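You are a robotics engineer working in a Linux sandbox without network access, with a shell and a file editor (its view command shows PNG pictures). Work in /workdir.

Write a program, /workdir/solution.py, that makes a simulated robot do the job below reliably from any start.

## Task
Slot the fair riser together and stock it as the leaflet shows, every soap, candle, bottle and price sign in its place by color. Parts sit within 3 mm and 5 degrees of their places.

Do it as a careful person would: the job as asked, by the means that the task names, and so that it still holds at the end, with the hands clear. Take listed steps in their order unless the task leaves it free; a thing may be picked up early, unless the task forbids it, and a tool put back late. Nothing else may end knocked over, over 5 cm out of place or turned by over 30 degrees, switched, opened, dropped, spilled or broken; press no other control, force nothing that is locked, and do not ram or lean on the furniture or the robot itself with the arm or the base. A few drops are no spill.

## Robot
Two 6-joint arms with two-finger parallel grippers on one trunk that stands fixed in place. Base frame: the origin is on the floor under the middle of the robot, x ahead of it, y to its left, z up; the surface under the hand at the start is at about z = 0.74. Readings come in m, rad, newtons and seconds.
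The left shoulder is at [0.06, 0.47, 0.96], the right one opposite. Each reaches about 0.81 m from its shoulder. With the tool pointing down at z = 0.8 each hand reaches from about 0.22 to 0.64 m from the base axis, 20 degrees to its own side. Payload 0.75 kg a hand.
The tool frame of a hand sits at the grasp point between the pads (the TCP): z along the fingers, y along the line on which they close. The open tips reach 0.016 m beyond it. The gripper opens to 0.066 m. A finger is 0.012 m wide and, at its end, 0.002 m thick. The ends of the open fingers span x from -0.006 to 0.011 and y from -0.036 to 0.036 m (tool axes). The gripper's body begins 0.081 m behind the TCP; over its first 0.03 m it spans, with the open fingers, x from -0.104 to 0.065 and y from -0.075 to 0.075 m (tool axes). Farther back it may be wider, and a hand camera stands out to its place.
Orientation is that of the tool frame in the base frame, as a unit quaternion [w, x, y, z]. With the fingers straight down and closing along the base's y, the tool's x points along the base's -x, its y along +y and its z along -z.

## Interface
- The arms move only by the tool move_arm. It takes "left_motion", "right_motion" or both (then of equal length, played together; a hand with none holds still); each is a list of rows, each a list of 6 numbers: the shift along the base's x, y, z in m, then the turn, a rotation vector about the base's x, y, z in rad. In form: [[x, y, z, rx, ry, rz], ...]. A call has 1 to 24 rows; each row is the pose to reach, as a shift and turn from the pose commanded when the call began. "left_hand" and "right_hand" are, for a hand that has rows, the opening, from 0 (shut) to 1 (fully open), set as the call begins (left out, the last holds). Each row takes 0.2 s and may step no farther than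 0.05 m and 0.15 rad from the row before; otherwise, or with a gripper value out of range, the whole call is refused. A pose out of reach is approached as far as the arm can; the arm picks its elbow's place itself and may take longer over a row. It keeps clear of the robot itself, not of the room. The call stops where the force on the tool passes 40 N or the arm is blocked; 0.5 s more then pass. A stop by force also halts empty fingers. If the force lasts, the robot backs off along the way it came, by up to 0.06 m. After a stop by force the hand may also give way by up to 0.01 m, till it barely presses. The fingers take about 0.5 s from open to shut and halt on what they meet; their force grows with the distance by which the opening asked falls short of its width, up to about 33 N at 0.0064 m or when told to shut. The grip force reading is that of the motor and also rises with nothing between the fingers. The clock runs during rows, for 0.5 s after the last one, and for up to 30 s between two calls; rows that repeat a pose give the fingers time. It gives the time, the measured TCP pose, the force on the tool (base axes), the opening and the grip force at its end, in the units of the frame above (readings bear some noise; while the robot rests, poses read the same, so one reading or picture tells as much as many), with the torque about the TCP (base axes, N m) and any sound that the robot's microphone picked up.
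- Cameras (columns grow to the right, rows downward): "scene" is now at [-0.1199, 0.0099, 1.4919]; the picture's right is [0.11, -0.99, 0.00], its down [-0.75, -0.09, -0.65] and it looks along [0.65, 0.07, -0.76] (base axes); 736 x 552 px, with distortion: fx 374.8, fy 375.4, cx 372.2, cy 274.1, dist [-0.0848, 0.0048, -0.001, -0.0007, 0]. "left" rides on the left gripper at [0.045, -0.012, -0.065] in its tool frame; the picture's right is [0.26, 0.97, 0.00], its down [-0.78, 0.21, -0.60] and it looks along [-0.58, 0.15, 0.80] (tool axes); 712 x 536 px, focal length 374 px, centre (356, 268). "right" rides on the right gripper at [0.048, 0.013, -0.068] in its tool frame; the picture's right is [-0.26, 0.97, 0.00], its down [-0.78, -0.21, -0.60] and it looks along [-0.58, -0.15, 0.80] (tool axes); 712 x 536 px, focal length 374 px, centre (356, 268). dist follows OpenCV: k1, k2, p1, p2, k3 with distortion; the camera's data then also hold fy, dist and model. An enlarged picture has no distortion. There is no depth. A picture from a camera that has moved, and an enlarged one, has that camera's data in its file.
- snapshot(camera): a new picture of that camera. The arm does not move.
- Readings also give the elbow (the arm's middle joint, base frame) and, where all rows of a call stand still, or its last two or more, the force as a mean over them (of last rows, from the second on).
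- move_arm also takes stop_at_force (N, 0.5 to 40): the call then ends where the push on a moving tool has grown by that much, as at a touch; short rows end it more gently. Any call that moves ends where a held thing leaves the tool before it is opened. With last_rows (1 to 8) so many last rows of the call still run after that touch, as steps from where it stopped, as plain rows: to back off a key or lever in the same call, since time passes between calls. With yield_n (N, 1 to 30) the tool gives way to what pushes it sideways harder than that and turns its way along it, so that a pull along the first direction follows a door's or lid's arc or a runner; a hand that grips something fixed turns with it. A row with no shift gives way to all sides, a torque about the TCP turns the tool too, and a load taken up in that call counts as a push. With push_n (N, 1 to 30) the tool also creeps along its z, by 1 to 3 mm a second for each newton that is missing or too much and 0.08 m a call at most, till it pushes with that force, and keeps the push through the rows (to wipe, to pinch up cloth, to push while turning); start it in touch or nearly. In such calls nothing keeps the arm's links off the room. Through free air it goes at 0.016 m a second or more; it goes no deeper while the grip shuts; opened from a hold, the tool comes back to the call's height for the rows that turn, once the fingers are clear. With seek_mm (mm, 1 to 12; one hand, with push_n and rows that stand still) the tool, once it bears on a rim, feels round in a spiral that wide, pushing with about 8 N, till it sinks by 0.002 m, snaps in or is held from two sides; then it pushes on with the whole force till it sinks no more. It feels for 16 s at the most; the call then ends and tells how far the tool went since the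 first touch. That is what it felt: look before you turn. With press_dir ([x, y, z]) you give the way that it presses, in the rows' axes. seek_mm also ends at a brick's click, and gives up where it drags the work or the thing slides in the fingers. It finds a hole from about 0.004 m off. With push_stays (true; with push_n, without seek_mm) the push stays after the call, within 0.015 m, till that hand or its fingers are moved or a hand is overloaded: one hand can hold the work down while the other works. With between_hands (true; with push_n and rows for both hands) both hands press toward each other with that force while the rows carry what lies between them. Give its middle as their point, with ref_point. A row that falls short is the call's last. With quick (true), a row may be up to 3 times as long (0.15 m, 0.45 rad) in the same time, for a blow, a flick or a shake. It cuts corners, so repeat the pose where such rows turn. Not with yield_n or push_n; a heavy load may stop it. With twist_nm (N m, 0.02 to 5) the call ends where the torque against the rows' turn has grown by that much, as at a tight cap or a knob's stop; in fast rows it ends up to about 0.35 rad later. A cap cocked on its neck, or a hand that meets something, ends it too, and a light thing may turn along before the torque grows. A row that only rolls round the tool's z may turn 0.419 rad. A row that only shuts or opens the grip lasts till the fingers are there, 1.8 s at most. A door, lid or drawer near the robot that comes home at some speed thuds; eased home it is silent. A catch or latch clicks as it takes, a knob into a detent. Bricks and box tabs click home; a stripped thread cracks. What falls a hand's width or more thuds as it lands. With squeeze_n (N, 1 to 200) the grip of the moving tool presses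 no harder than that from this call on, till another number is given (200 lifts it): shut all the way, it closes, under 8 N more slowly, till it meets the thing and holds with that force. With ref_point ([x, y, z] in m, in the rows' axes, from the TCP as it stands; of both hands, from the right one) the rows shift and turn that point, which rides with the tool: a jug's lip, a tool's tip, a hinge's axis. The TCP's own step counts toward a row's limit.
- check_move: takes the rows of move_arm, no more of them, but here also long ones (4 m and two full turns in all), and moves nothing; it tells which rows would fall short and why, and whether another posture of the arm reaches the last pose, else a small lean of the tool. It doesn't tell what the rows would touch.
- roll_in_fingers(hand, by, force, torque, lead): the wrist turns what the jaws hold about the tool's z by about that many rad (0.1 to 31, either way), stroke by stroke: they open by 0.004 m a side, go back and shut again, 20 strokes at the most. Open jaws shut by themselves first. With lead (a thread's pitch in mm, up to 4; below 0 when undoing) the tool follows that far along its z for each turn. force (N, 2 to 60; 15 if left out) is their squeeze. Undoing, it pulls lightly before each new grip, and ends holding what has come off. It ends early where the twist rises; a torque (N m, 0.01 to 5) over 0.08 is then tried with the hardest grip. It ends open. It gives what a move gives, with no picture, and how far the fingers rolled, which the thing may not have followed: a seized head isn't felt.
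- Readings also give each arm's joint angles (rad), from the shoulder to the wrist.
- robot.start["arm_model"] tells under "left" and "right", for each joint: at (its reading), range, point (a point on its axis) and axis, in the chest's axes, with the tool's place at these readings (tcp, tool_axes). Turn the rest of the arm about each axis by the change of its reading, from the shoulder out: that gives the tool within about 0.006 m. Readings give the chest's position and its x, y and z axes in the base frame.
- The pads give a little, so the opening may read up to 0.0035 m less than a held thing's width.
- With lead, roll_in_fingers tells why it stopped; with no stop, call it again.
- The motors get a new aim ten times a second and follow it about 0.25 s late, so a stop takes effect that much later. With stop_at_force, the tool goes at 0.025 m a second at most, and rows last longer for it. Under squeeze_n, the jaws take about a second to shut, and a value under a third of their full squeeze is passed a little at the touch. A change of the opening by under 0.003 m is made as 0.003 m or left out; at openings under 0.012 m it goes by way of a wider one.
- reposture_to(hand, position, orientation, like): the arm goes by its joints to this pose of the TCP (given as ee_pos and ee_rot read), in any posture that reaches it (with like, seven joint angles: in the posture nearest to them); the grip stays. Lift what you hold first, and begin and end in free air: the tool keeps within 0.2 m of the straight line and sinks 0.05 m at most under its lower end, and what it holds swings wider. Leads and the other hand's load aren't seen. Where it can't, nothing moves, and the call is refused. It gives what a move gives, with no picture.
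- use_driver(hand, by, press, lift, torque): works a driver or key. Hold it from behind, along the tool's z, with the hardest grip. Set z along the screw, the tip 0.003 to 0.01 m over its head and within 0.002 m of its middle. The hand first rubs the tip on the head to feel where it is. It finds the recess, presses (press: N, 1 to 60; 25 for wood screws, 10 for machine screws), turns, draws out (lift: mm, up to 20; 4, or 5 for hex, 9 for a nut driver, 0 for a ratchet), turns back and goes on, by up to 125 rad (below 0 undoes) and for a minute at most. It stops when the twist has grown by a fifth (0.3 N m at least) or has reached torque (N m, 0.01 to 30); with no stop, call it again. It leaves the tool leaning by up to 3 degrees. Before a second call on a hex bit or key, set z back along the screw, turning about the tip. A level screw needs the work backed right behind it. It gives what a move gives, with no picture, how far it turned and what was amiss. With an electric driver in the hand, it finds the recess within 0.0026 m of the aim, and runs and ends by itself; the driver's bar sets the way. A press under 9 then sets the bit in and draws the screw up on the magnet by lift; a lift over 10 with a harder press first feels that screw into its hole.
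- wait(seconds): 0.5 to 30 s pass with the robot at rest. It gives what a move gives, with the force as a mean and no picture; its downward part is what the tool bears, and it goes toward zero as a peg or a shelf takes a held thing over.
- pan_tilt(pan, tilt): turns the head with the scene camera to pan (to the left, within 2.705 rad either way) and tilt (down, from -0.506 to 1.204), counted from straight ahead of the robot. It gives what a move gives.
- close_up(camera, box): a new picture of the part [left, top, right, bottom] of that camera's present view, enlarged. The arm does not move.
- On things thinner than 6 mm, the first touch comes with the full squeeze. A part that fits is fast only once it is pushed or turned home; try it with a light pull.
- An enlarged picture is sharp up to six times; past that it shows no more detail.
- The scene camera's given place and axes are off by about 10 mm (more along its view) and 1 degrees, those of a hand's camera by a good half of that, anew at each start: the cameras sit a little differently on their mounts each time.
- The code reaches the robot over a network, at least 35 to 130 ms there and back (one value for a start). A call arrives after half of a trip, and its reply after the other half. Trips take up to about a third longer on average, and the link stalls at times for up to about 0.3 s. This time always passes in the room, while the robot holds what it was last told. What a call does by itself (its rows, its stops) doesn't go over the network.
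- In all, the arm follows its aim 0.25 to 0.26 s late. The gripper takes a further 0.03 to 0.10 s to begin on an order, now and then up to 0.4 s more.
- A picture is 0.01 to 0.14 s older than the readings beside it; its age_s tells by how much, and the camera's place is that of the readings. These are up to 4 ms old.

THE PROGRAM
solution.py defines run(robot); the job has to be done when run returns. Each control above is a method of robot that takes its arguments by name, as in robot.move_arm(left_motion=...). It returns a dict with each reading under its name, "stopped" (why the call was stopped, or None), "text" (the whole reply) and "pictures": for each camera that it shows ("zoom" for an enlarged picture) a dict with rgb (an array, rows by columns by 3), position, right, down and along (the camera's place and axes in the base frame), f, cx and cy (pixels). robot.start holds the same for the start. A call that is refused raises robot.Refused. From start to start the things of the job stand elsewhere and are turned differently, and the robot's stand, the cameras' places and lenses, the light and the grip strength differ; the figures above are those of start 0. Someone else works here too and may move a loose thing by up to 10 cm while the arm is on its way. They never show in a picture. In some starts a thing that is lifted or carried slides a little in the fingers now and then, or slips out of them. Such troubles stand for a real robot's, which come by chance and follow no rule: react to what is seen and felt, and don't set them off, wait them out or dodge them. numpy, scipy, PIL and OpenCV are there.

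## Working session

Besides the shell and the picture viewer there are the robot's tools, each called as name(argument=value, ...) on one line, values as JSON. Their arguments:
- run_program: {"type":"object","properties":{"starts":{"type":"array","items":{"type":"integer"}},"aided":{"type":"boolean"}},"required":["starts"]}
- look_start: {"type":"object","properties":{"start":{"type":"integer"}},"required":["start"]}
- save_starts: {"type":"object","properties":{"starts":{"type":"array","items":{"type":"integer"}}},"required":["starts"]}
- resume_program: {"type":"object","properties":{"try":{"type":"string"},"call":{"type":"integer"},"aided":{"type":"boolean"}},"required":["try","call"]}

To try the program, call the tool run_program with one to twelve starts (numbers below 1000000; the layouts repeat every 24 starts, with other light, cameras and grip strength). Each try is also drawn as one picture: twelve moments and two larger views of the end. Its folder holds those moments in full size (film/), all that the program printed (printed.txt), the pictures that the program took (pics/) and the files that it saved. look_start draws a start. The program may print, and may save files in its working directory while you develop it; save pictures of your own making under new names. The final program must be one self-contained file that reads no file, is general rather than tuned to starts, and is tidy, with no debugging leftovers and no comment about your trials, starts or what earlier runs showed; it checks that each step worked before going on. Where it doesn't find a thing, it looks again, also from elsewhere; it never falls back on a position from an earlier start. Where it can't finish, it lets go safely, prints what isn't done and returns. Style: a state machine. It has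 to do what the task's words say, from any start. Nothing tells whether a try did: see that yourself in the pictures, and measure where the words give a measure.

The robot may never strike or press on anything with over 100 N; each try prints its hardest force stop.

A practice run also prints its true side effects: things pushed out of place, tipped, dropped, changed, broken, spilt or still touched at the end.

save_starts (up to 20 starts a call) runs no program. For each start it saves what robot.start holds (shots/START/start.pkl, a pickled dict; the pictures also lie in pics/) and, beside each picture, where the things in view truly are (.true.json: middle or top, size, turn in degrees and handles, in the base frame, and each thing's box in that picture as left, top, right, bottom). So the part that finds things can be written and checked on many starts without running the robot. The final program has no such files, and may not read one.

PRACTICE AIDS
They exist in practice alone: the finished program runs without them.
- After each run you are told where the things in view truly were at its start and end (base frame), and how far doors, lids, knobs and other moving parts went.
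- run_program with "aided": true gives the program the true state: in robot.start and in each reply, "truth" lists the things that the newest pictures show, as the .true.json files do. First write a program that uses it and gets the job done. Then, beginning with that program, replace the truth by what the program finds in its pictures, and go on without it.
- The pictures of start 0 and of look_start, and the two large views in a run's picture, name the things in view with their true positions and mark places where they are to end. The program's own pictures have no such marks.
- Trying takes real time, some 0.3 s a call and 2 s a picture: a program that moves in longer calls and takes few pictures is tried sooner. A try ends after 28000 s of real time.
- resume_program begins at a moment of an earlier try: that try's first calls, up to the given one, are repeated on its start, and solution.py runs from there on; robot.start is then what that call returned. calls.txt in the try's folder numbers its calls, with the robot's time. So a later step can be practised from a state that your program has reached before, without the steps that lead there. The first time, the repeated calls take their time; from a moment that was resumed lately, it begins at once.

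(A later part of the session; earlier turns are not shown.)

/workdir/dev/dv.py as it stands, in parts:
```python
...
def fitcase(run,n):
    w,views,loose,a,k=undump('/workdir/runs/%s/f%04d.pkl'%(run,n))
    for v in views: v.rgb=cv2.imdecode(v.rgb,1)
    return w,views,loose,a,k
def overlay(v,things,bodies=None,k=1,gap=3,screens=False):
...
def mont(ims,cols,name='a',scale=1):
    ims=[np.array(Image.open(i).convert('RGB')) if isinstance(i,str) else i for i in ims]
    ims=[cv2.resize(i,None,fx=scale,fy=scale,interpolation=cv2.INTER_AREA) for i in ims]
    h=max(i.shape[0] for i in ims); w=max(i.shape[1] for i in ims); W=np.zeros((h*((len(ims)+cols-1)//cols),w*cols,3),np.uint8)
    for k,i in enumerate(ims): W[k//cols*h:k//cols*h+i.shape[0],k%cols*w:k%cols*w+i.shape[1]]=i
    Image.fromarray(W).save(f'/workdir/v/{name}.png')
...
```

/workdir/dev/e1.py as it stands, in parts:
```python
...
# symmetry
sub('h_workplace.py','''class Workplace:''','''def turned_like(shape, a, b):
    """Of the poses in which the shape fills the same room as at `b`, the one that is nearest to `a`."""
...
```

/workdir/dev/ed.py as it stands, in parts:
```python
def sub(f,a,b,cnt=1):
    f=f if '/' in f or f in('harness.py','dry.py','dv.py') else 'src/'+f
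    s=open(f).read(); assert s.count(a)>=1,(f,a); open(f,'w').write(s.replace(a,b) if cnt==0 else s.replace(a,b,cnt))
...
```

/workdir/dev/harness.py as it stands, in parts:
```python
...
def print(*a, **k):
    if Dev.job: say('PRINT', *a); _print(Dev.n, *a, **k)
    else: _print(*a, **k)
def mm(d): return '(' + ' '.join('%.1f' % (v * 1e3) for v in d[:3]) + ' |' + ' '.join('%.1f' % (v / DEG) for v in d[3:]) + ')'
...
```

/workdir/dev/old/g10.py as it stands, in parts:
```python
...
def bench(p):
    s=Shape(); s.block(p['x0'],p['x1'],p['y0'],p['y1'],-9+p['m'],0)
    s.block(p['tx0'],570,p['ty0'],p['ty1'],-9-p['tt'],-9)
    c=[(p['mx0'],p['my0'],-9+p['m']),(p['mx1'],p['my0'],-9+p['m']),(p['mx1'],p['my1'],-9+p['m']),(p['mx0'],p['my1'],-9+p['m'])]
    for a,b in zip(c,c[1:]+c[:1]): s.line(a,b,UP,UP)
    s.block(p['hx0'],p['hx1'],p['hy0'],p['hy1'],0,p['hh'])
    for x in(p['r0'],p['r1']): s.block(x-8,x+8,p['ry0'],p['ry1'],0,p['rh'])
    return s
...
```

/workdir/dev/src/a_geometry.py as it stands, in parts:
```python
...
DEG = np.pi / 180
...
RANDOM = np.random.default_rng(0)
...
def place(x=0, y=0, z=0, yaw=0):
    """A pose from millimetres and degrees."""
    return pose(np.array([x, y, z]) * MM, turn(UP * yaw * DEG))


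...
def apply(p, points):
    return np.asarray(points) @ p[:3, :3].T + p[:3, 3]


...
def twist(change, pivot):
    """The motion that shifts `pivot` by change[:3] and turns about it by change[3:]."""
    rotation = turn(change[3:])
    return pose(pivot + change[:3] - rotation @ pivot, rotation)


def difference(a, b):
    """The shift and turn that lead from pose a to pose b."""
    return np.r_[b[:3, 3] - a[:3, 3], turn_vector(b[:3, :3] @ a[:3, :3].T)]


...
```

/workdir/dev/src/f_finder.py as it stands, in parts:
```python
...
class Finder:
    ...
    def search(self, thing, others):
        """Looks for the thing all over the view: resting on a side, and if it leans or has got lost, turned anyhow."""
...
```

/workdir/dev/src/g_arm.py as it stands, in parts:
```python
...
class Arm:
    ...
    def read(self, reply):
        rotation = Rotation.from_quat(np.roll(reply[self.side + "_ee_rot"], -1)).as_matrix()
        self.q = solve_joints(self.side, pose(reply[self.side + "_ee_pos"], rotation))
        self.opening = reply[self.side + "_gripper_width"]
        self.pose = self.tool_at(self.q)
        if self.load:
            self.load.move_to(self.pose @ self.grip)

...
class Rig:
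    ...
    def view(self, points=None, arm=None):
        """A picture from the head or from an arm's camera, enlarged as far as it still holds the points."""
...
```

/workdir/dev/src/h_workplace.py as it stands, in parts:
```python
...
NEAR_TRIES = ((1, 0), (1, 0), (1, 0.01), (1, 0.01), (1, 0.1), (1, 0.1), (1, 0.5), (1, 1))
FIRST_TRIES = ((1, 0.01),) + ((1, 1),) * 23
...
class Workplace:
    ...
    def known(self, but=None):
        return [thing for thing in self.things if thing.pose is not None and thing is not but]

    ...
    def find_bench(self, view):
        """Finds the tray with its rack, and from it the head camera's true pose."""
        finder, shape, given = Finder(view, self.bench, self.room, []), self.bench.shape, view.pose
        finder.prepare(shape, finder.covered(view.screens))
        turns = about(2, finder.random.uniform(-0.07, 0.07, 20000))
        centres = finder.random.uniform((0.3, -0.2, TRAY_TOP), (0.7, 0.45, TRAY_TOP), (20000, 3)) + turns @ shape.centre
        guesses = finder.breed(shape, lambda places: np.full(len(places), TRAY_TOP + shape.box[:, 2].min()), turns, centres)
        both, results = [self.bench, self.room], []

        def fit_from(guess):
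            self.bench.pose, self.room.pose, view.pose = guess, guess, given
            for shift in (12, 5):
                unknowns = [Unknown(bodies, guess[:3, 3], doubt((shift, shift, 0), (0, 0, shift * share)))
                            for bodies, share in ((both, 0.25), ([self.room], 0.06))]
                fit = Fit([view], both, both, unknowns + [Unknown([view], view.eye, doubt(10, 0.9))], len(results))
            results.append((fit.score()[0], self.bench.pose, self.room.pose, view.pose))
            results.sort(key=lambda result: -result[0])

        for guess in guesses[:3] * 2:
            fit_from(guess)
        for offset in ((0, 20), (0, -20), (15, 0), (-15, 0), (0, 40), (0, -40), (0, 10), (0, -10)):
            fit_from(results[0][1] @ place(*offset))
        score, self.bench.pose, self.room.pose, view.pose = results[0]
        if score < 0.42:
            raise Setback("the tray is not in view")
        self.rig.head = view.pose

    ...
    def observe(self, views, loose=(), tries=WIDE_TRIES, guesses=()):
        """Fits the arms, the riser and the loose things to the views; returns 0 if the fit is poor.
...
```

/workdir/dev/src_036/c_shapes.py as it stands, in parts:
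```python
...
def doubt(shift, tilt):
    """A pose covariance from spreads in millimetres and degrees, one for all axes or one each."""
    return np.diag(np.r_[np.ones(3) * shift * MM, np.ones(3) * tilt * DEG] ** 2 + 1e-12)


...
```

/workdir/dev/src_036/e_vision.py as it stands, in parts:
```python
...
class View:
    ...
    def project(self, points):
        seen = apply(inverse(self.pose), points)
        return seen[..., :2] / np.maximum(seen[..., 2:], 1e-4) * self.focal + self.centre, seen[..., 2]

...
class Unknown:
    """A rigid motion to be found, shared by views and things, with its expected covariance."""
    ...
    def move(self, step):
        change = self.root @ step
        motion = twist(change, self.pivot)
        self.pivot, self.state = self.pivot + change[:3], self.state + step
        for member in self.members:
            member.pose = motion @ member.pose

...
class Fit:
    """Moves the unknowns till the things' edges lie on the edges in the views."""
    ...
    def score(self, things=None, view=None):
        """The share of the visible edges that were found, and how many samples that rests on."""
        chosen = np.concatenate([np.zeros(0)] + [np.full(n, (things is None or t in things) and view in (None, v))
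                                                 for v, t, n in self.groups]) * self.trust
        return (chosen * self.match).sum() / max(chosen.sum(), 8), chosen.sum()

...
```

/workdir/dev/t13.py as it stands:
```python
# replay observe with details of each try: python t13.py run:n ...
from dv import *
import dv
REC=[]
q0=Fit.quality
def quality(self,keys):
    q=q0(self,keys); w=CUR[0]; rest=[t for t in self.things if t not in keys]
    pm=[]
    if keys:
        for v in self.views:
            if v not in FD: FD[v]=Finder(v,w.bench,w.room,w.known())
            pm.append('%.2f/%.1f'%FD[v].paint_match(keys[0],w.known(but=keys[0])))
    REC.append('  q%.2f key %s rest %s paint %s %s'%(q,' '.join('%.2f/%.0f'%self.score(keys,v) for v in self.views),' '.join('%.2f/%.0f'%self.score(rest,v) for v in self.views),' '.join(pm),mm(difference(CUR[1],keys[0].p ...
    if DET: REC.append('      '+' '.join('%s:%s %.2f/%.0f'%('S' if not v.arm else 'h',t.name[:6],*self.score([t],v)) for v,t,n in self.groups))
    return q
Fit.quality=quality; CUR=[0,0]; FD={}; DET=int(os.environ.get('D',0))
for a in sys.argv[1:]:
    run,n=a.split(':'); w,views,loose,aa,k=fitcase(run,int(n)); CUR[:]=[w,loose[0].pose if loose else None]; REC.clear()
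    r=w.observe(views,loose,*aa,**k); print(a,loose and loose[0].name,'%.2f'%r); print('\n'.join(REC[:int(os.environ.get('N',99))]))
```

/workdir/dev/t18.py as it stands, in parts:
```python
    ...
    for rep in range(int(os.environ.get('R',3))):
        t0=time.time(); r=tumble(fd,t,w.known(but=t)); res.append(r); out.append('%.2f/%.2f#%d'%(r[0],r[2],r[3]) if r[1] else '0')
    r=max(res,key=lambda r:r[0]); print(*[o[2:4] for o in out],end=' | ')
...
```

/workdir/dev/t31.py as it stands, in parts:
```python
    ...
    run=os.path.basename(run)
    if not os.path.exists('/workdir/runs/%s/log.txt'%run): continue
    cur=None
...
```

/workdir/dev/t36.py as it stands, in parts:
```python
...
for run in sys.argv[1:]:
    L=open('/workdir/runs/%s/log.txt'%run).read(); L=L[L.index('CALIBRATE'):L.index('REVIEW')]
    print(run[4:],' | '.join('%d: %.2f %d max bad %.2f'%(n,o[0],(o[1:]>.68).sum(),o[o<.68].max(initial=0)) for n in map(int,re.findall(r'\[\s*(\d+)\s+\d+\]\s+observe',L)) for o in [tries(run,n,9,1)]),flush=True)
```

```bash
cd /workdir/dev; cat src/g_arm.py
```

```text
# ---------------------------------------------------------------- the robot

FULL_OPENING, SHUT = 66 * MM, 2 * MM
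PINCH_POINT = np.array([3, 0, 8]) * MM
ROW_LIMITS = np.array([0.045, 0.135])
FLAW_DOUBT = np.diag(np.repeat([0.03, 0.015, 0.001, 0.01], [6, 3, 3, 3]) ** 2)
STRAIGHT_ELBOW = 0.3
LEAST_STROKE = np.array([0.006, 0.01, 0.014, 0.014, 0.014, 0.01])


class Setback(Exception):
    """A step has not worked."""


def camera_pose(picture):
    axes = np.array([picture["right"], picture["down"], picture["along"]]).T
    return pose(picture["position"], nearest_rotation(axes))


def hand_bodies(side, tool, opening):
    return [Body("hand", HANDS[side], tool)] + [
        Body("finger", shape, tool @ pose(LEFT * sign * opening / 2)) for sign, shape in FINGERS.items()]


def hand_points(side, tools, openings):
    """The centres of the hand's spheres for many tool poses, and their radii."""
    spheres = HAND_SPHERES[side]
    local = spheres[:, :3] + np.multiply.outer(openings, np.outer(spheres[:, 4], LEFT))
    return local @ tools[:, :3, :3].swapaxes(1, 2) + tools[:, None, :3, 3], spheres[:, 3]


class Arm:
    """One arm: where its tool truly is, what it holds, and how to move it in spite of its soft joints."""

    def __init__(self, rig, side, start):
        self.rig, self.side = rig, side
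        self.flaws, self.flaw_doubt = np.zeros(15), FLAW_DOUBT.copy()
        self.aim, self.lean, self.bias = None, np.zeros(6), np.zeros(6)
        self.load = self.grip = self.width = None
        self.adrift = True
        self.read(start)
        self.mount = self.measure_mount(start["pictures"][side])

    def measure_mount(self, picture):
        """Where the camera sits on the hand, from how it sees the fingers."""
        view = View(picture, inverse(self.pose) @ camera_pose(picture))
        Fit([view], hand_bodies(self.side, np.eye(4), self.opening)[1:], [], [Unknown([view], view.eye, doubt(6, 0.6))])
        return view.pose

    def read(self, reply):
        rotation = Rotation.from_quat(np.roll(reply[self.side + "_ee_rot"], -1)).as_matrix()
        self.q = solve_joints(self.side, pose(reply[self.side + "_ee_pos"], rotation))
        self.opening = reply[self.side + "_gripper_width"]
        self.pose = self.tool_at(self.q)
        if self.load:
            self.load.move_to(self.pose @ self.grip)

    def tool_at(self, q, flaws=None):
        """The true tool pose; the flaws are offsets of the joints, of the shoulder and of the tool."""
        flaws = self.flaws if flaws is None else flaws
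        return pose(flaws[6:9]) @ forward(self.side, q + flaws[:6]) @ pose(flaws[9:12], turn(flaws[12:]))

    def joints_for(self, tool):
        bare = pose(-self.flaws[6:9]) @ tool @ inverse(pose(self.flaws[9:12], turn(self.flaws[12:])))
        return solve_joints(self.side, bare) - self.flaws[:6]

    def sensitivity(self):
        tool = self.tool_at(self.q)
        return np.array([difference(tool, self.tool_at(self.q, self.flaws + step)) for step in 1e-5 * np.eye(15)]).T / 1e-5

    def unknown(self, views, mistrust):
        """The doubt about the tool's pose, shared by its camera's views and its load."""
        effect = self.sensitivity()
        members = [self] + [view for view in views if view.arm is self] + ([self.load] if self.load else [])
        flaw_doubt = self.flaw_doubt + mistrust * FLAW_DOUBT
        return Unknown(members, self.pose[:3, 3], effect @ flaw_doubt @ effect.T + doubt(0.02, 0.005))

    def learn(self, unknown, mistrust, sure):
        """Updates the flaws from a fit that has moved the tool's pose; only a sure fit lessens the doubt."""
        self.flaw_doubt = self.flaw_doubt + mistrust * FLAW_DOUBT
        gain = self.flaw_doubt @ self.sensitivity().T @ np.linalg.inv(unknown.prior)
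        for _ in range(3):
            self.flaws = self.flaws + gain @ difference(self.tool_at(self.q), self.pose)
        self.flaw_doubt = self.flaw_doubt - sure * gain @ (unknown.prior - unknown.covariance) @ gain.T
        self.pose = self.tool_at(self.q)
        self.hold(self.load)

    def hold(self, thing):
        self.load, self.grip = thing, inverse(self.pose) @ thing.pose if thing else None

    def grip_doubt(self, shift, tilt, give=1.0):
        """The doubt about the load, which can slide and turn between the pads but hardly otherwise."""
        spread = doubt((shift, 0.5 * give, shift), (1.2 * give, tilt, 1.2 * give))
        return doubt_about(self.load, apply(self.pose, PINCH_POINT), self.pose[:3, :3], spread)

    def has_lost_load(self):
        return self.load is not None and self.opening < SHUT

    def bodies(self, q=None):
        q = self.q if q is None else q
        _, places, axes = chain(self.side, q + self.flaws[:6])
        shoulder, elbow, wrist = places[1:4] + self.flaws[6:9]
        return hand_bodies(self.side, self.tool_at(q), self.opening) + [
            Body("forearm", FOREARM_SHAPE, frame(wrist, elbow - wrist, axes[4])),
            Body("upper arm", UPPER_ARM_SHAPE, frame(shoulder, elbow - shoulder, axes[1]))]

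    def gaps(self, q, openings, bodies, load=None, enough=0.03):
        """How clear of the bodies, and of itself, the arm is in each of many postures."""
        tools = self.tool_at(q)
        points, radii = hand_points(self.side, tools, openings)
        places = chain(self.side, q + self.flaws[:6])[1] + self.flaws[6:9]
        forearm = places[:, 3:4] + (places[:, 2:3] - places[:, 3:4]) * FOREARM_SPHERES[:, :1] / FOREARM
        points, radii = np.hstack([points, forearm]), np.r_[radii, FOREARM_SPHERES[:, 1]]
        own = [Body("hand", HANDS[self.side], np.eye(4))]
        if load:
            own.append(Body("load", load.shape, self.grip))
            probes = apply(self.grip, load.shape.probes) @ tools[:, :3, :3].swapaxes(1, 2) + tools[:, None, :3, 3]
            points, radii = np.hstack([points, probes]), np.r_[radii, np.full(probes.shape[1], 2 * MM)]
        folded = (forearm[:, 1:] - tools[:, None, :3, 3]) @ tools[:, :3, :3]
        as_read = points + (forward(self.side, q) - tools)[:, None, :3, 3]
        return np.min([clearance(points, radii, bodies, enough), clearance(as_read, radii, [DECK], enough),
                       clearance(folded, FOREARM_SPHERES[1:, 1] - 15 * MM, own, enough)], 0)

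    def jump(self, q):
        """Goes to a posture through free air, after which the motors' aim is known."""
        sag, play = joint_drag(self.side, q)
        tool = forward(self.side, q - sag)
        self.rig.call("reposture_to", hand=self.side, position=tool[:3, 3].tolist(), like=np.insert(q, 2, 0).tolist(),
                      orientation=np.roll(Rotation.from_matrix(tool[:3, :3]).as_quat(), 1).tolist())
        self.aim, self.lean, self.adrift = q - sag, np.clip((q - self.q) / play, -1, 1), False
        self.bias = np.zeros(6)

    def rows_needed(self, a, b, pace):
        step = np.linalg.norm(difference(forward(self.side, a), forward(self.side, b)).reshape(2, 3), axis=1)
        return int(max(*(step / ROW_LIMITS), abs(b - a).max() / 0.15) / pace) + 1

    def send(self, aims, **options):
        """Sends the motors' aims as rows; a stop is a setback."""
        rows, last = [], self.aim
        for aim in aims:
            count = self.rows_needed(last, aim, 1)
            rows, last = rows + list(np.linspace(last, aim, count + 1)[1:]), aim
        for batch in np.array_split(rows, (len(rows) - 1) // 24 + 1):
            origin = forward(self.side, self.aim)
            options[self.side + "_motion"] = [difference(origin, tool).tolist() for tool in forward(self.side, batch)]
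            reply = self.rig.call("move_arm", **options)
            self.aim = batch[-1]
            if reply["stopped"] or "out of reach" in reply["text"]:
                self.aim, self.lean, self.adrift = self.q, np.zeros(6), True
                raise Setback(f"the {self.side} arm stopped: {reply['stopped'] or 'out of reach'}")
            if self.load and abs(self.opening - self.width) > 2 * MM:
                raise Setback(f"the {self.load.name} has slipped: the fingers are {self.opening / MM:.0f} mm apart")

    def follow(self, path, pace=0.9, rest=1, learning=0.5):
        """Moves through postures, aiming beyond them by the joints' sag and friction and by a learnt bias."""
        aims, q = [], self.q
        travel = np.minimum(abs(np.diff([q, *path], axis=0)).sum(0), 0.6)
        self.flaw_doubt[range(6), range(6)] += (0.003 * travel) ** 2 + 0.0002 ** 2
        for goal in path:
            for step in np.linspace(q, goal, self.rows_needed(q, goal, pace) + 1)[1:]:
                sag, play = joint_drag(self.side, step)
                self.lean, q = np.clip(self.lean + (step - q) / 0.001, -1, 1), step
                aims.append(q - sag + play * self.lean + self.bias)
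        self.send(aims + aims[-1:] * rest)
        self.bias = np.clip(self.bias + learning * (abs(self.lean) == 1) * (q - self.q), -0.06, 0.06)
        self.adrift |= abs(self.bias).max() > 0.015

    def line_to(self, tool, step=15 * MM):
        """The postures along a straight line, which may use the joints' reserve; None if they are beyond it."""
        count = int(1.6 * np.linalg.norm(difference(self.pose, tool) * np.repeat([1, 0.1], 3)) / step) + 3
        path = self.joints_for(np.array([between(self.pose, tool, share) for share in eased(count)]))
        low, high = np.minimum(JOINT_LOW - JOINT_RESERVE, self.q - 0.01), np.maximum(JOINT_HIGH + JOINT_RESERVE, self.q + 0.01)
        return path if ((low < path) & (path < high)).all() else None

    def glide(self, tool, step=15 * MM, rest=1, learning=0.5):
        """Moves the tool along a straight line."""
        path = self.line_to(tool, step)
        if path is None:
            raise Setback(f"the {self.side} arm can't reach")
        self.follow(path, rest=rest, learning=learning)

    def retreat(self, shift):
        """Shifts the tool as far that way as the arm reaches."""
        for share in (1, 0.7, 0.4):
            path = self.line_to(shifted(self.pose, shift * share))
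            if path is not None:
                return self.follow(path, rest=0, learning=0)

    def draw_back(self, distance):
        self.retreat(-distance * self.pose[:3, 2])

    def settle(self, tool, learning):
        """Rises and comes down to the pose ever more slowly, every joint sliding one way, which is repeatable."""
        q, raised = self.joints_for(np.array([tool, shifted(tool, UP * 14 * MM)]))
        if min(q[2], raised[2]) < STRAIGHT_ELBOW or self.line_to(tool) is None:
            raise Setback(f"the {self.side} arm can't reach")
        stroke = q - raised
        stroke = np.sign(stroke + 0.002) * np.maximum(abs(stroke), LEAST_STROKE)
        self.follow(q - np.outer(np.r_[1, np.linspace(1, 0, 12) ** 2], stroke), 0.5, 1, learning)

    def nudge(self, shift):
        """Shifts the aim slowly and leaves the joints leaning on their friction as they are."""
        count = int(np.linalg.norm(shift) / (1.5 * MM)) + 2
        self.send(self.aim + np.outer(np.r_[eased(count), 1], self.joints_for(shifted(self.pose, shift)) - self.q))

    def move_by_feel(self, rows, **options):
        """Leaves it to the robot's sense of force where the rows end."""
        before = self.q
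        reply = self.rig.call("move_arm", **options, **{self.side + "_motion": rows})
        self.aim, self.lean, self.adrift = self.q if reply["stopped"] else self.aim + self.q - before, np.zeros(6), True

    def feel_round(self):
        self.move_by_feel([[0] * 6] * 3, push_n=6, seek_mm=3, press_dir=[0, 0, -1])

    def touch_down(self):
        self.move_by_feel([[0, 0, -depth, 0, 0, 0] for depth in np.linspace(0.01, self.pose[2, 3] - TRAY_TOP, 24).tolist()],
                          stop_at_force=8)

    def set_opening(self, opening):
        share = float(np.clip(opening / FULL_OPENING, 0, 1))
        self.send([self.aim] * 3, **{self.side + "_hand": share})


class Rig:
    """The robot: two arms and the cameras."""

    def __init__(self, robot):
        self.robot = robot
        self.lenses = robot.start["pictures"]
        self.head = camera_pose(self.lenses["scene"])
        self.arms = [Arm(self, side, robot.start) for side in MIRROR]

    def call(self, name, **arguments):
        try:
            reply = getattr(self.robot, name)(**arguments)
        except self.robot.Refused as refusal:
            raise Setback(f"{name} was refused: {refusal}") from refusal
        if "left_ee_pos" in reply:
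            for arm in self.arms:
                arm.read(reply)
        return reply

    def other(self, arm):
        return self.arms[arm is self.arms[0]]

    def bodies(self):
        return [DECK] + [body for arm in self.arms for body in arm.bodies()]

    def turn_head(self, pan, tilt):
        self.call("pan_tilt", pan=pan, tilt=tilt)
        self.head = camera_pose(self.call("snapshot", camera="scene")["pictures"]["scene"])

    def view(self, points=None, arm=None):
        """A picture from the head or from an arm's camera, enlarged as far as it still holds the points."""
        name, eye = (arm.side, arm.pose @ arm.mount) if arm else ("scene", self.head)
        lens = self.lenses[name]
        size = np.array(lens["rgb"].shape[1::-1])
        pixels = np.array([(0, 0), size])
        if points is not None:
            seen = apply(inverse(eye), points)
            flat = seen[:, :2] / seen[:, 2:].clip(0.02)
            flat *= 1 + lens.get("dist", [0])[0] * (flat ** 2).sum(1, keepdims=True).clip(0, 1.5)
            pixels = (flat * lens["f"] + (lens["cx"], lens["cy"])).clip(0, size)
        half = size / 2 * max(*(np.ptp(pixels, axis=0) / size), 1 / 6)
        middle = ((pixels.min(0) + pixels.max(0)) / 2).clip(half, size - half)
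        picture = self.call("close_up", camera=name, box=np.r_[middle - half, middle + half].tolist())["pictures"]["zoom"]
        if not arm:
            return View(picture, self.head, self.bodies())
        screens = arm.bodies()[1:3] + self.other(arm).bodies() + [DECK]
        return View(picture, arm.pose @ arm.mount, screens, arm)
```

```bash
cd /workdir/dev; cat > t38.py <<'E'
# replay the first calibration look of each arm with FIRST_TRIES
from dv import *
import re
for run in sys.argv[1:]:
    L=open('/workdir/runs/%s/log.txt'%run).read(); L=L[L.index('CALIBRATE'):L.index('REVIEW')]
    ns=list(map(int,re.findall(r'\[\s*(\d+)\s+\d+\]\s+observe',L))); seen=set(); out=[]
    for n in ns:
        w,views,loose,a,k=fitcase(run,n); arm=views[0].arm
        if arm.side in seen: continue
        seen.add(arm.side); t=time.time(); p0=arm.pose
        r=w.observe(views,tries=FIRST_TRIES); out.append('%s:%d %.2f %s %.1fs'%(arm.side,n,r,mm(difference(p0,arm.pose)),time.time()-t))
    print(run[4:],' | '.join(out),flush=True)
E
python t38.py 036_start52 036_start48 036_start54 036_start60 036_start64 036_start70; grep -n "observe" /workdir/runs/036_start52/log.txt | head -8 | cut -c1-200
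```

```text
start52 left:8 0.86 (31.3 -18.3 0.2 |-2.4 0.1 -2.3) 2.5s | right:13 0.77 (13.7 -11.9 1.4 |2.3 0.9 -2.7) 0.2s
start48 left:8 0.91 (12.1 -6.7 0.7 |0.1 -0.8 -1.2) 0.2s | right:13 0.83 (6.6 -3.4 0.9 |1.9 -0.1 -0.3) 0.2s
start54 left:8 0.93 (-6.4 9.8 -1.5 |-0.8 0.9 -0.1) 0.1s | right:13 0.83 (-4.8 17.3 0.6 |2.1 0.6 2.0) 0.2s
start60 left:8 0.87 (2.4 -0.1 -2.2 |-0.7 -0.2 -1.3) 0.2s | right:13 0.79 (-4.2 -1.5 -0.9 |-2.1 -0.9 -2.8) 0.2s
start64 left:8 0.95 (1.9 8.8 -0.5 |0.8 0.2 -2.5) 0.2s | right:13 0.84 (-0.3 7.7 -1.8 |-0.4 0.5 -0.1) 0.2s
start70 left:8 0.86 (-17.6 5.9 0.1 |-1.7 -0.6 2.1) 0.2s | right:13 0.74 (-20.8 6.3 -1.6 |2.9 3.6 -0.1) 0.2s
4:[   8     5]   observe 2.2s q0.55 n12 l:0.55/440 left(-36.8 -13.2 -0.9 |-3.0 -0.9 -2.1) base(-4.0 -0.5 0.2 |-0.2 0.1 0.2)
6:[  10    22]   observe 2.3s q0.51 n12 l:0.51/363 left(1.0 -4.2 -0.5 |0.7 0.2 -0.3) base(0.5 0.5 -0.3 |0.2 -0.0 -0.1)
9:[  12    27]   observe 2.1s q0.51 n12 l:0.51/753 left(-3.2 3.4 -2.5 |-0.7 -0.1 -0.2) base(-0.4 -0.3 0.2 |0.1 -0.0 -0.1)
10:[  13    27]   observe 0.2s q0.75 n1 r:0.76/230 right(14.2 -10.2 1.5 |2.1 0.9 -2.8)
14:[  16    36]   observe 0.2s q0.73 n1 r:0.73/682 right(-4.0 -3.1 -0.7 |0.1 -0.4 -0.7)
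16:[  18    39]   observe 0.1s q0.73 n1 r:0.73/224 right(-0.9 -1.2 -0.5 |-0.2 -0.1 -0.1)
19:[  22    42]   observe 0.1s q0.75 n1 S:0.85/1082 base(2.9 -0.1 0.1 |-0.0 0.2 -0.0)
25:[  26    53]   observe 0.1s q0.75 n1 r:0.76/477 key 0.78/167 left side(-0.1 -0.0 -0.1 |-0.0 -0.0 -0.0) right(0.6 -0.2 1.0 |0.2 -0.2 0.1)
```

```bash
cd /workdir/dev; D=1 N=30 python t13.py 036_start60:278 036_start58:653 | cut -c1-220; grep -n "def bench_shape" -A32 src/d_parts.py
```

```text
036_start60:278 rail 0.00
  q0.45 key 0.74/56 rest 0.44/351 paint 0.65/0.8 (0.1 -0.2 0.1 |0.1 0.0 0.1)
      h:base 0.44/32 h:right  0.43/109 h:soap s 0.85/79 h:candle 0.61/19 h:rail 0.74/56 h:bench 0.14/112
  q0.45 key 0.74/56 rest 0.44/351 paint 0.65/0.8 (0.1 -0.2 0.2 |0.1 0.0 0.1)
      h:base 0.44/32 h:right  0.43/109 h:soap s 0.85/79 h:candle 0.61/19 h:rail 0.74/56 h:bench 0.14/112
036_start58:653 blue sign 0.00
  q0.50 key 0.79/53 rest 0.47/130 paint 0.15/1.0 (-0.5 -1.3 -0.3 |-0.1 0.1 0.5)
      h:blue s 0.79/53 h:bench 0.47/130
  q0.49 key 0.79/53 rest 0.46/131 paint 0.15/1.0 (-0.5 -1.3 -0.3 |-0.1 0.1 0.5)
      h:blue s 0.79/53 h:bench 0.46/131
20:def bench_shape():
21-    """The tray with its rack and sign holder, on the mat and the table."""
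22-    shape = Shape()
23-    shape.block(-205, 134.5, -439.5, 439.5, -9, 0)
24-    shape.solid(-235, 570, -599, 602, -38, -9)
25-    shape.block(-201, -101.5, -383, -327, 0, 9.5)
26-    for x in (-85, 15):
27-        shape.block(x - 8, x + 8, -314, -175, 0, 20)
28-        shape.patch("walnut", (x - 6, x + 6, -220, -195, 20, 20), UP)
29-    shape.patch("walnut", (-195, -105, -382, -377, 10, 10), UP)
30-    shape.patch("mat", (150, 235, -120, 100, -9, -9), UP)
31-    shape.patch("mat", (-200, 130, 445, 465, -9, -9), UP)
32-    return shape
33-
34-
35-def room_shape():
36-    """The outlines of the table and the mat, and what stands round them: leaflet, cloth, door and walls."""
37-    shape = Shape()
38-    shape.rim(-235, 570, -598.5, 602.5, -9, hollow=False)
39-    shape.rim(-214.8, 244.3, -129.6, 470, -8.5, hollow=False)
40-    shape.solids.append(Solid([(x, y, z) for x, z in ((170, -9), (370, -9), (255, 300), (285, 300))
41-                               for y in (142, 580)]))
42-    shape.solid(190, 450, -600, -390, -9, 15)
43-    shape.solid(-215, 700, -730, -668, -300, 1200)
44-    shape.solid(-160, 15, -670, -608, 240, 290)
45-    shape.solid(-900, 700, 645, 750, -300, 1200)
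46-    shape.solid(-900, 700, 585, 650, 380, 800)
47-    shape.solid(570, 700, -730, 750, -9, 1200)
48-    return shape
49-
50-
51-def base_shape():
52-    shape = Shape()
```

```bash
cd /workdir/dev; cat > t39.py <<'E'
from dv import *
ims=[]
for a in sys.argv[1:]:
    run,n=a.split(':'); w,views,loose,aa,k=fitcase(run,int(n))
    r=w.observe(views,loose,NEAR_TRIES); print(a,r)
    ims.append(overlay(views[0],[w.bench]+list(loose),w.known()+[w.bench]))
mont(ims,2,scale=0.8)
E
python t39.py 036_start60:278 036_start58:653 036_start60:532 036_start60:654
```

```text
036_start60:278 0
036_start58:653 0
036_start60:532 0
036_start60:654 0
```

View /workdir/v/a.png

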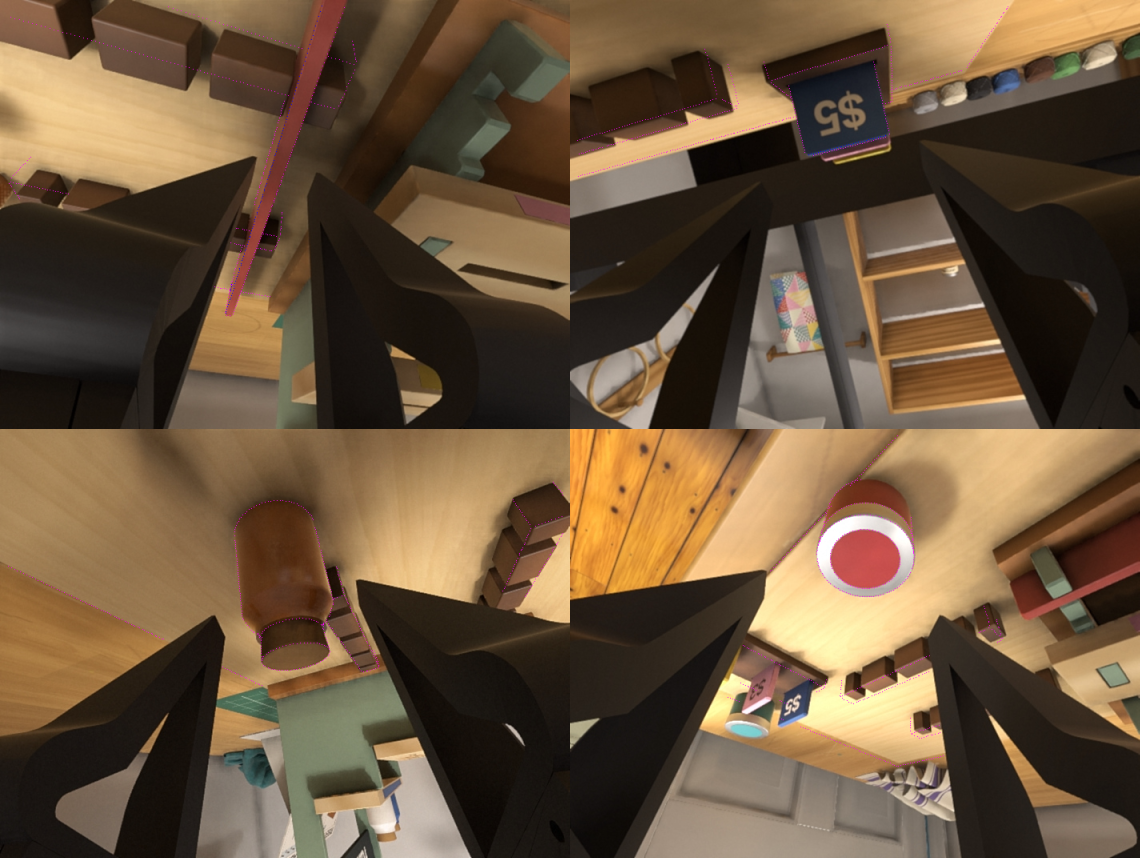

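```bash
cd /workdir/dev; grep -n "observe" /workdir/runs/036_start60/log.txt | head -14 | cut -c1-170; grep -n "observe.* S:" /workdir/runs/036_start60/log.txt | grep -v " [lr]:" | sed -n '1,40p' | cut -c1-100 | awk 'NR%4==1'; cat > t40.py <<'E'
from dv import *
ims=[]
for a in sys.argv[1:]:
    run,n=a.split(':'); w,views,loose,aa,k=fitcase(run,int(n))
    v=views[0]; im=overlay(v,[w.bench],w.known()+[w.bench],k=2)
    u=v.project(apply(w.bench.pose,np.array([[-0.06,-0.29,0.0]])))[0][0]*2
    x,y=int(u[0]),int(u[1]); ims.append(im[max(y-330,0):y+330,max(x-330,0):x+400])
mont(ims,2,scale=0.8)
E
```

```text
4:[   8     4]   observe 0.2s q0.75 n1 l:0.87/459 left(2.4 -0.2 -2.2 |-0.6 -0.2 -1.3) base(-2.6 -0.1 0.1 |-0.0 0.1 -0.6)
6:[  10    19]   observe 0.2s q0.75 n1 l:0.82/340 left(-0.7 -2.1 2.2 |0.3 0.5 -0.4)
8:[  12    22]   observe 0.1s q0.75 n1 l:0.89/615 left(-0.2 1.1 -1.7 |-0.1 -0.1 -0.1)
9:[  13    22]   observe 0.2s q0.75 n1 r:0.78/157 right(1.8 -2.0 3.9 |-2.4 -0.1 -1.9)
12:[  16    28]   observe 0.2s q0.67 n1 r:0.67/624 right(-13.1 4.2 -4.1 |-0.1 -0.7 0.1) base(0.0 0.2 0.1 |-0.1 -0.1 0.1)
14:[  18    32]   observe 0.1s q0.75 n1 r:0.75/339 right(-2.5 -2.8 -0.4 |-1.0 -0.3 -0.3)
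17:[  22    37]   observe 0.1s q0.74 n1 S:0.74/1121 base(1.0 -0.1 0.2 |-0.0 0.1 0.1)
24:[  26    47]   observe 0.2s q0.75 n1 r:0.75/549 key 0.76/182 left side(0.9 0.0 -0.3 |0.2 -0.2 -0.0) right(0.7 0.2 -0.1 |-0.4 -0.0 -0.3)
27:[  29    51]   observe 0.1s q0.74 n1 r:0.74/569 key 0.75/221 left side(-0.1 -0.1 0.1 |0.0 0.1 0.0)
36:[  36    65]   observe 0.2s q0.68 n1 l:0.71/391 key 0.79/133 left side(0.9 0.3 -0.8 |-0.3 0.2 -0.3) left(-1.8 -0.8 1.0 |-0.6 0.4 0.4)
39:[  39    68]   observe 0.1s q0.70 n1 l:0.73/374 key 0.81/122 left side(-0.2 -0.1 0.5 |-0.0 0.0 0.0)
47:[  48    85]   observe 0.2s q0.76 n1 S:0.87/788 key 0.80/158 l:0.80/333 key 0.76/134 left side(1.4 1.4 -2.4 |0.3 0.0 0.2) left(1.5 0.6 -0.9 |0.2 -0.3 0.0) base(0.2 -0.
54:[  52    92]   observe 0.2s q0.76 n1 S:0.87/769 key 0.81/157 l:0.79/296 key 0.76/154 left side(-0.0 0.2 -0.1 |0.0 0.0 -0.0)
58:[  55    96]   observe 0.1s q0.77 n1 S:0.88/782 key 0.84/158 l:0.80/291 key 0.78/152 left side(0.2 -0.1 -0.2 |-0.0 -0.1 0.1)
17:[  22    37]   observe 0.1s q0.74 n1 S:0.74/1121 base(1.0 -0.1 0.2 |-0.0 0.1 0.1)
234:[ 186   321]   observe 0.1s q0.75 n1 S:0.79/1049 
383:[ 297   530]   observe 0.1s q0.75 n1 S:0.77/972 
533:[ 407   738]   observe 0.1s q0.75 n1 S:0.77/1003 
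719:[ 537   980]   observe 0.1s q0.75 n1 S:0.77/958 
924:[ 688  1252]   observe 0.2s q0.75 n1 S:0.76/878 
1112:[ 827  1493]   observe 0.1s q0.75 n1 S:0.76/779 
1304:[ 972  1749]   observe 0.1s q0.73 n1 S:0.73/738 
```

```bash
cd /workdir/dev; python t40.py 036_start60:22 036_start60:297 036_start58:22 036_start48:22 2>&1 | tail -3; grep -n "observe" /workdir/runs/036_start58/log.txt | sed -n 7p | cut -c1-100;  grep -n "observe" /workdir/runs/036_start48/log.txt | sed -n 7p | cut -c1-100
```

```text
17:[  22    33]   observe 0.1s q0.75 n1 S:0.86/1145 
18:[  22    33]   observe 0.2s q0.75 n1 S:0.88/1089 
```

View /workdir/v/a.png

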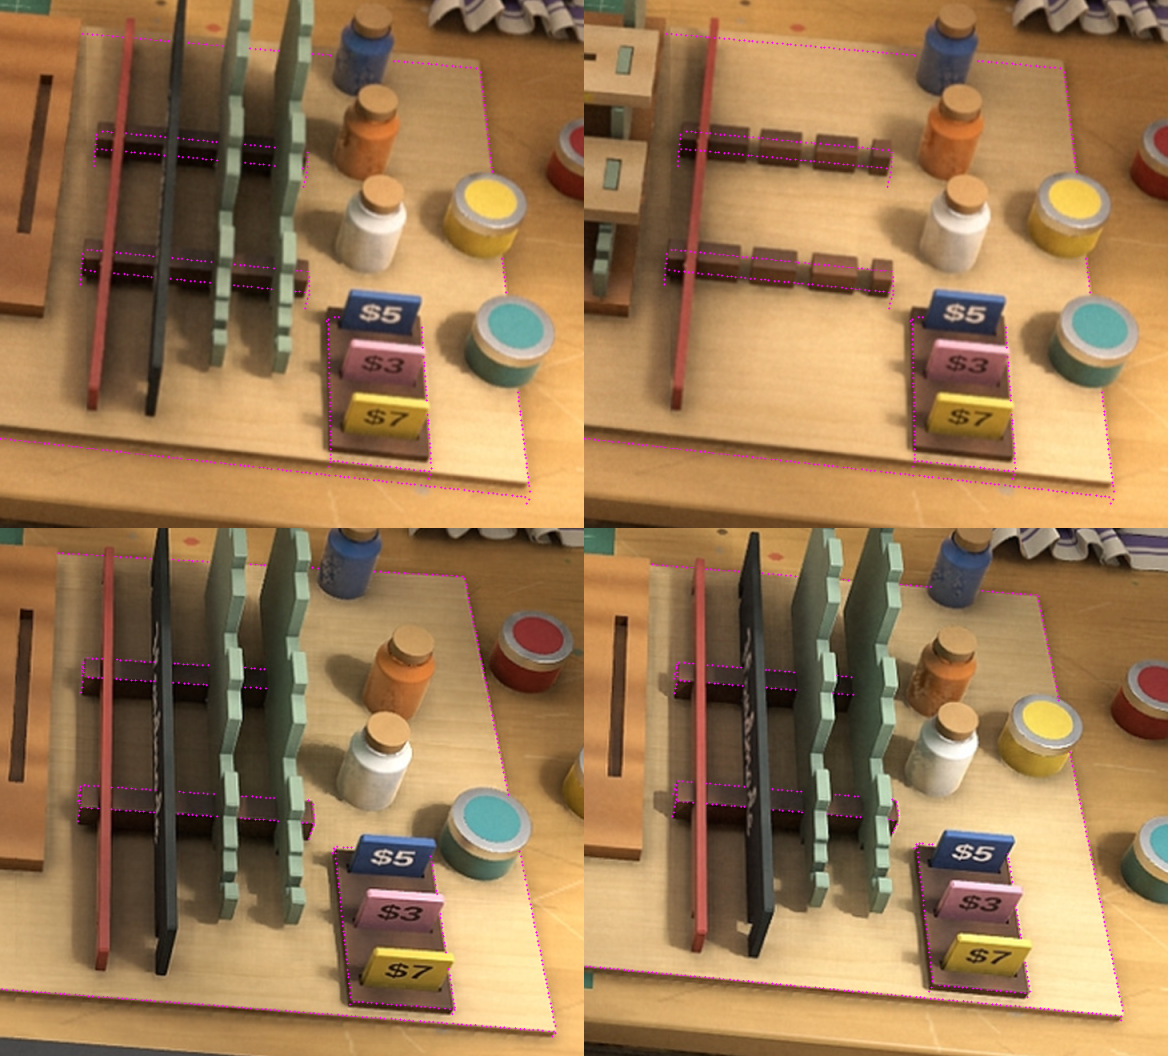

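```bash
cd /workdir/dev; cat > t41.py <<'E'
# replay find_bench on the first review panorama, with the camera as given
from dv import *
import re
seed=int(sys.argv[1])
for run in sys.argv[2:]:
    L=open('/workdir/runs/%s/log.txt'%run).read(); L=L[L.index('REVIEW'):]
    m=re.search(r'\[\s*(\d+)\s+\d+\]\s+observe.*S:([\d.]+)',L); n=int(m.group(1))
    out=[]
    for rep in range(3):
        w,views,loose,a,k=fitcase(run,n); v=views[0]; rg=np.random.default_rng(seed+rep)
        v.pose=twist(rg.normal(0,1,6)*np.r_[[0.007]*3,[0.7*DEG]*3],v.eye)@v.pose
        t=time.time()
        try: w.find_bench(v)
        except Setback: out.append('none'); continue
        dt=time.time()-t
        f=Fit([v],[w.bench],[w.bench,w.room],[Unknown([v],v.eye,doubt(0.1,0.01))]); s=f.score()[0]
        f=Fit([v],[w.room],[w.bench,w.room],[Unknown([v],v.eye,doubt(0.1,0.01))]); 
        out.append('%.2f/%.2f'%(s,f.score()[0]))
    print(run,m.group(2),' '.join(out),'%.1fs'%dt,flush=True)
E
R=$(cd ../runs; ls -d 035_start* 036_start*); A=$(echo $R | cut -d' ' -f1-12); B=$(echo $R | cut -d' ' -f13-); (timeout 500 python t41.py 0 $A > /tmp/a.txt 2>&1 &  timeout 500 python t41.py 0 $B > /tmp/b.txt 2>&1; wait); cat /tmp/a.txt /tmp/b.txt
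```

```text
035_start26 0.86 0.68/0.79 0.68/0.79 0.68/0.80 7.2s
035_start27 0.87 0.70/0.86 0.70/0.86 0.71/0.86 6.9s
035_start29 0.84 0.65/0.64 0.65/0.64 0.65/0.76 7.0s
035_start35 0.85 0.65/0.61 0.65/0.90 0.65/0.87 6.1s
035_start37 0.86 0.69/0.83 0.69/0.83 0.69/0.84 6.8s
035_start38 0.87 0.70/0.85 0.70/0.85 0.69/0.81 6.1s
035_start43 0.86 0.64/0.85 0.64/0.85 0.64/0.79 6.2s
035_start47 0.87 0.65/0.76 0.64/0.83 0.64/0.77 6.0s
035_start63 0.86 0.65/0.84 0.65/0.84 0.66/0.85 7.2s
035_start65 0.88 0.62/0.73 0.62/0.73 0.62/0.60 5.6s
035_start68 0.86 0.69/0.81 0.69/0.81 0.68/0.82 6.8s
035_start69 0.87 0.68/0.87 0.68/0.89 0.68/0.87 6.0s
036_start48 0.88 0.65/0.85 0.65/0.85 0.65/0.85 6.7s
036_start49 0.85 0.64/0.76 0.64/0.76 0.64/0.76 6.3s
036_start52 0.85 0.69/0.85 0.69/0.85 0.69/0.85 6.9s
036_start54 0.87 0.62/0.78 0.62/0.79 0.62/0.70 5.8s
036_start55 0.87 0.69/0.82 0.69/0.81 0.69/0.82 6.4s
036_start56 0.88 0.66/0.89 0.66/0.90 0.52/0.43 6.0s
036_start57 0.86 0.68/0.87 0.68/0.87 0.68/0.87 7.1s
036_start58 0.86 0.65/0.72 0.64/0.88 0.64/0.87 5.9s
036_start60 0.74 0.38/0.83 0.64/0.82 0.38/0.82 7.2s
036_start64 0.87 0.67/0.88 0.67/0.88 0.67/0.87 6.1s
036_start66 0.85 0.67/0.71 0.67/0.88 0.67/0.78 6.4s
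036_start70 0.84 0.65/0.66 0.61/0.64 0.65/0.50 5.9s
```

```bash
cd /workdir/dev; cat ed.py; python - <<'E'
from ed import *
sub('h_workplace.py','''        for offset in ((0, 20), (0, -20), (15, 0), (-15, 0), (0, 40), (0, -40), (0, 10), (0, -10)):
            fit_from(results[0][1] @ place(*offset))
''','''        for offset in ((0, 20), (0, -20), (15, 0), (-15, 0), (0, 40), (0, -40), (0, 10), (0, -10)):
            fit_from(results[0][1] @ place(*offset))
        for offset in RANDOM.normal(0, (12, 8, 0, 0.7), (24, 4)):
            fit_from(results[0][1] @ place(*offset), RANDOM.normal(0, 0.8, 6))
''')
sub('h_workplace.py','''        def fit_from(guess):
            self.bench.pose, self.room.pose, view.pose = guess, guess, given
            for shift in (12, 5):''','''        def fit_from(guess, astray=np.zeros(6)):
            self.bench.pose, self.room.pose, view.pose = guess, guess, given
            Unknown([view], view.eye, doubt(10, 0.9)).move(astray)
            for shift in (12, 5):''')
E
grep -n "def place" -A4 src/a_geometry.py; (timeout 500 python t41.py 0 036_start60 036_start56 036_start70 > /tmp/a.txt 2>&1 &  timeout 500 python t41.py 5 036_start60 036_start56 036_start70 > /tmp/b.txt 2>&1; wait); cat /tmp/a.txt /tmp/b.txt
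```

```text
def sub(f,a,b,cnt=1):
    f=f if '/' in f or f in('harness.py','dry.py','dv.py') else 'src/'+f
    s=open(f).read(); assert s.count(a)>=1,(f,a); open(f,'w').write(s.replace(a,b) if cnt==0 else s.replace(a,b,cnt))
def span(f,a,b,new):
    f=f if '/' in f or f in('harness.py','dry.py','dv.py') else 'src/'+f
    s=open(f).read(); i=s.index(a); j=s.index(b,i) if b else len(s); open(f,'w').write(s[:i]+new+s[j:])
49:def place(x=0, y=0, z=0, yaw=0):
50-    """A pose from millimetres and degrees."""
51-    return pose(np.array([x, y, z]) * MM, turn(UP * yaw * DEG))
52-
53-
036_start60 0.74 0.64/0.82 0.64/0.82 0.64/0.82 17.7s
036_start56 0.88 0.66/0.90 0.66/0.90 0.66/0.90 15.1s
036_start70 0.84 0.65/0.66 0.65/0.66 0.65/0.54 16.1s
036_start60 0.74 0.64/0.82 0.64/0.82 0.64/0.82 18.0s
036_start56 0.88 0.66/0.90 0.66/0.89 0.66/0.89 16.8s
036_start70 0.84 0.65/0.66 0.65/0.52 0.65/0.66 16.5s
```

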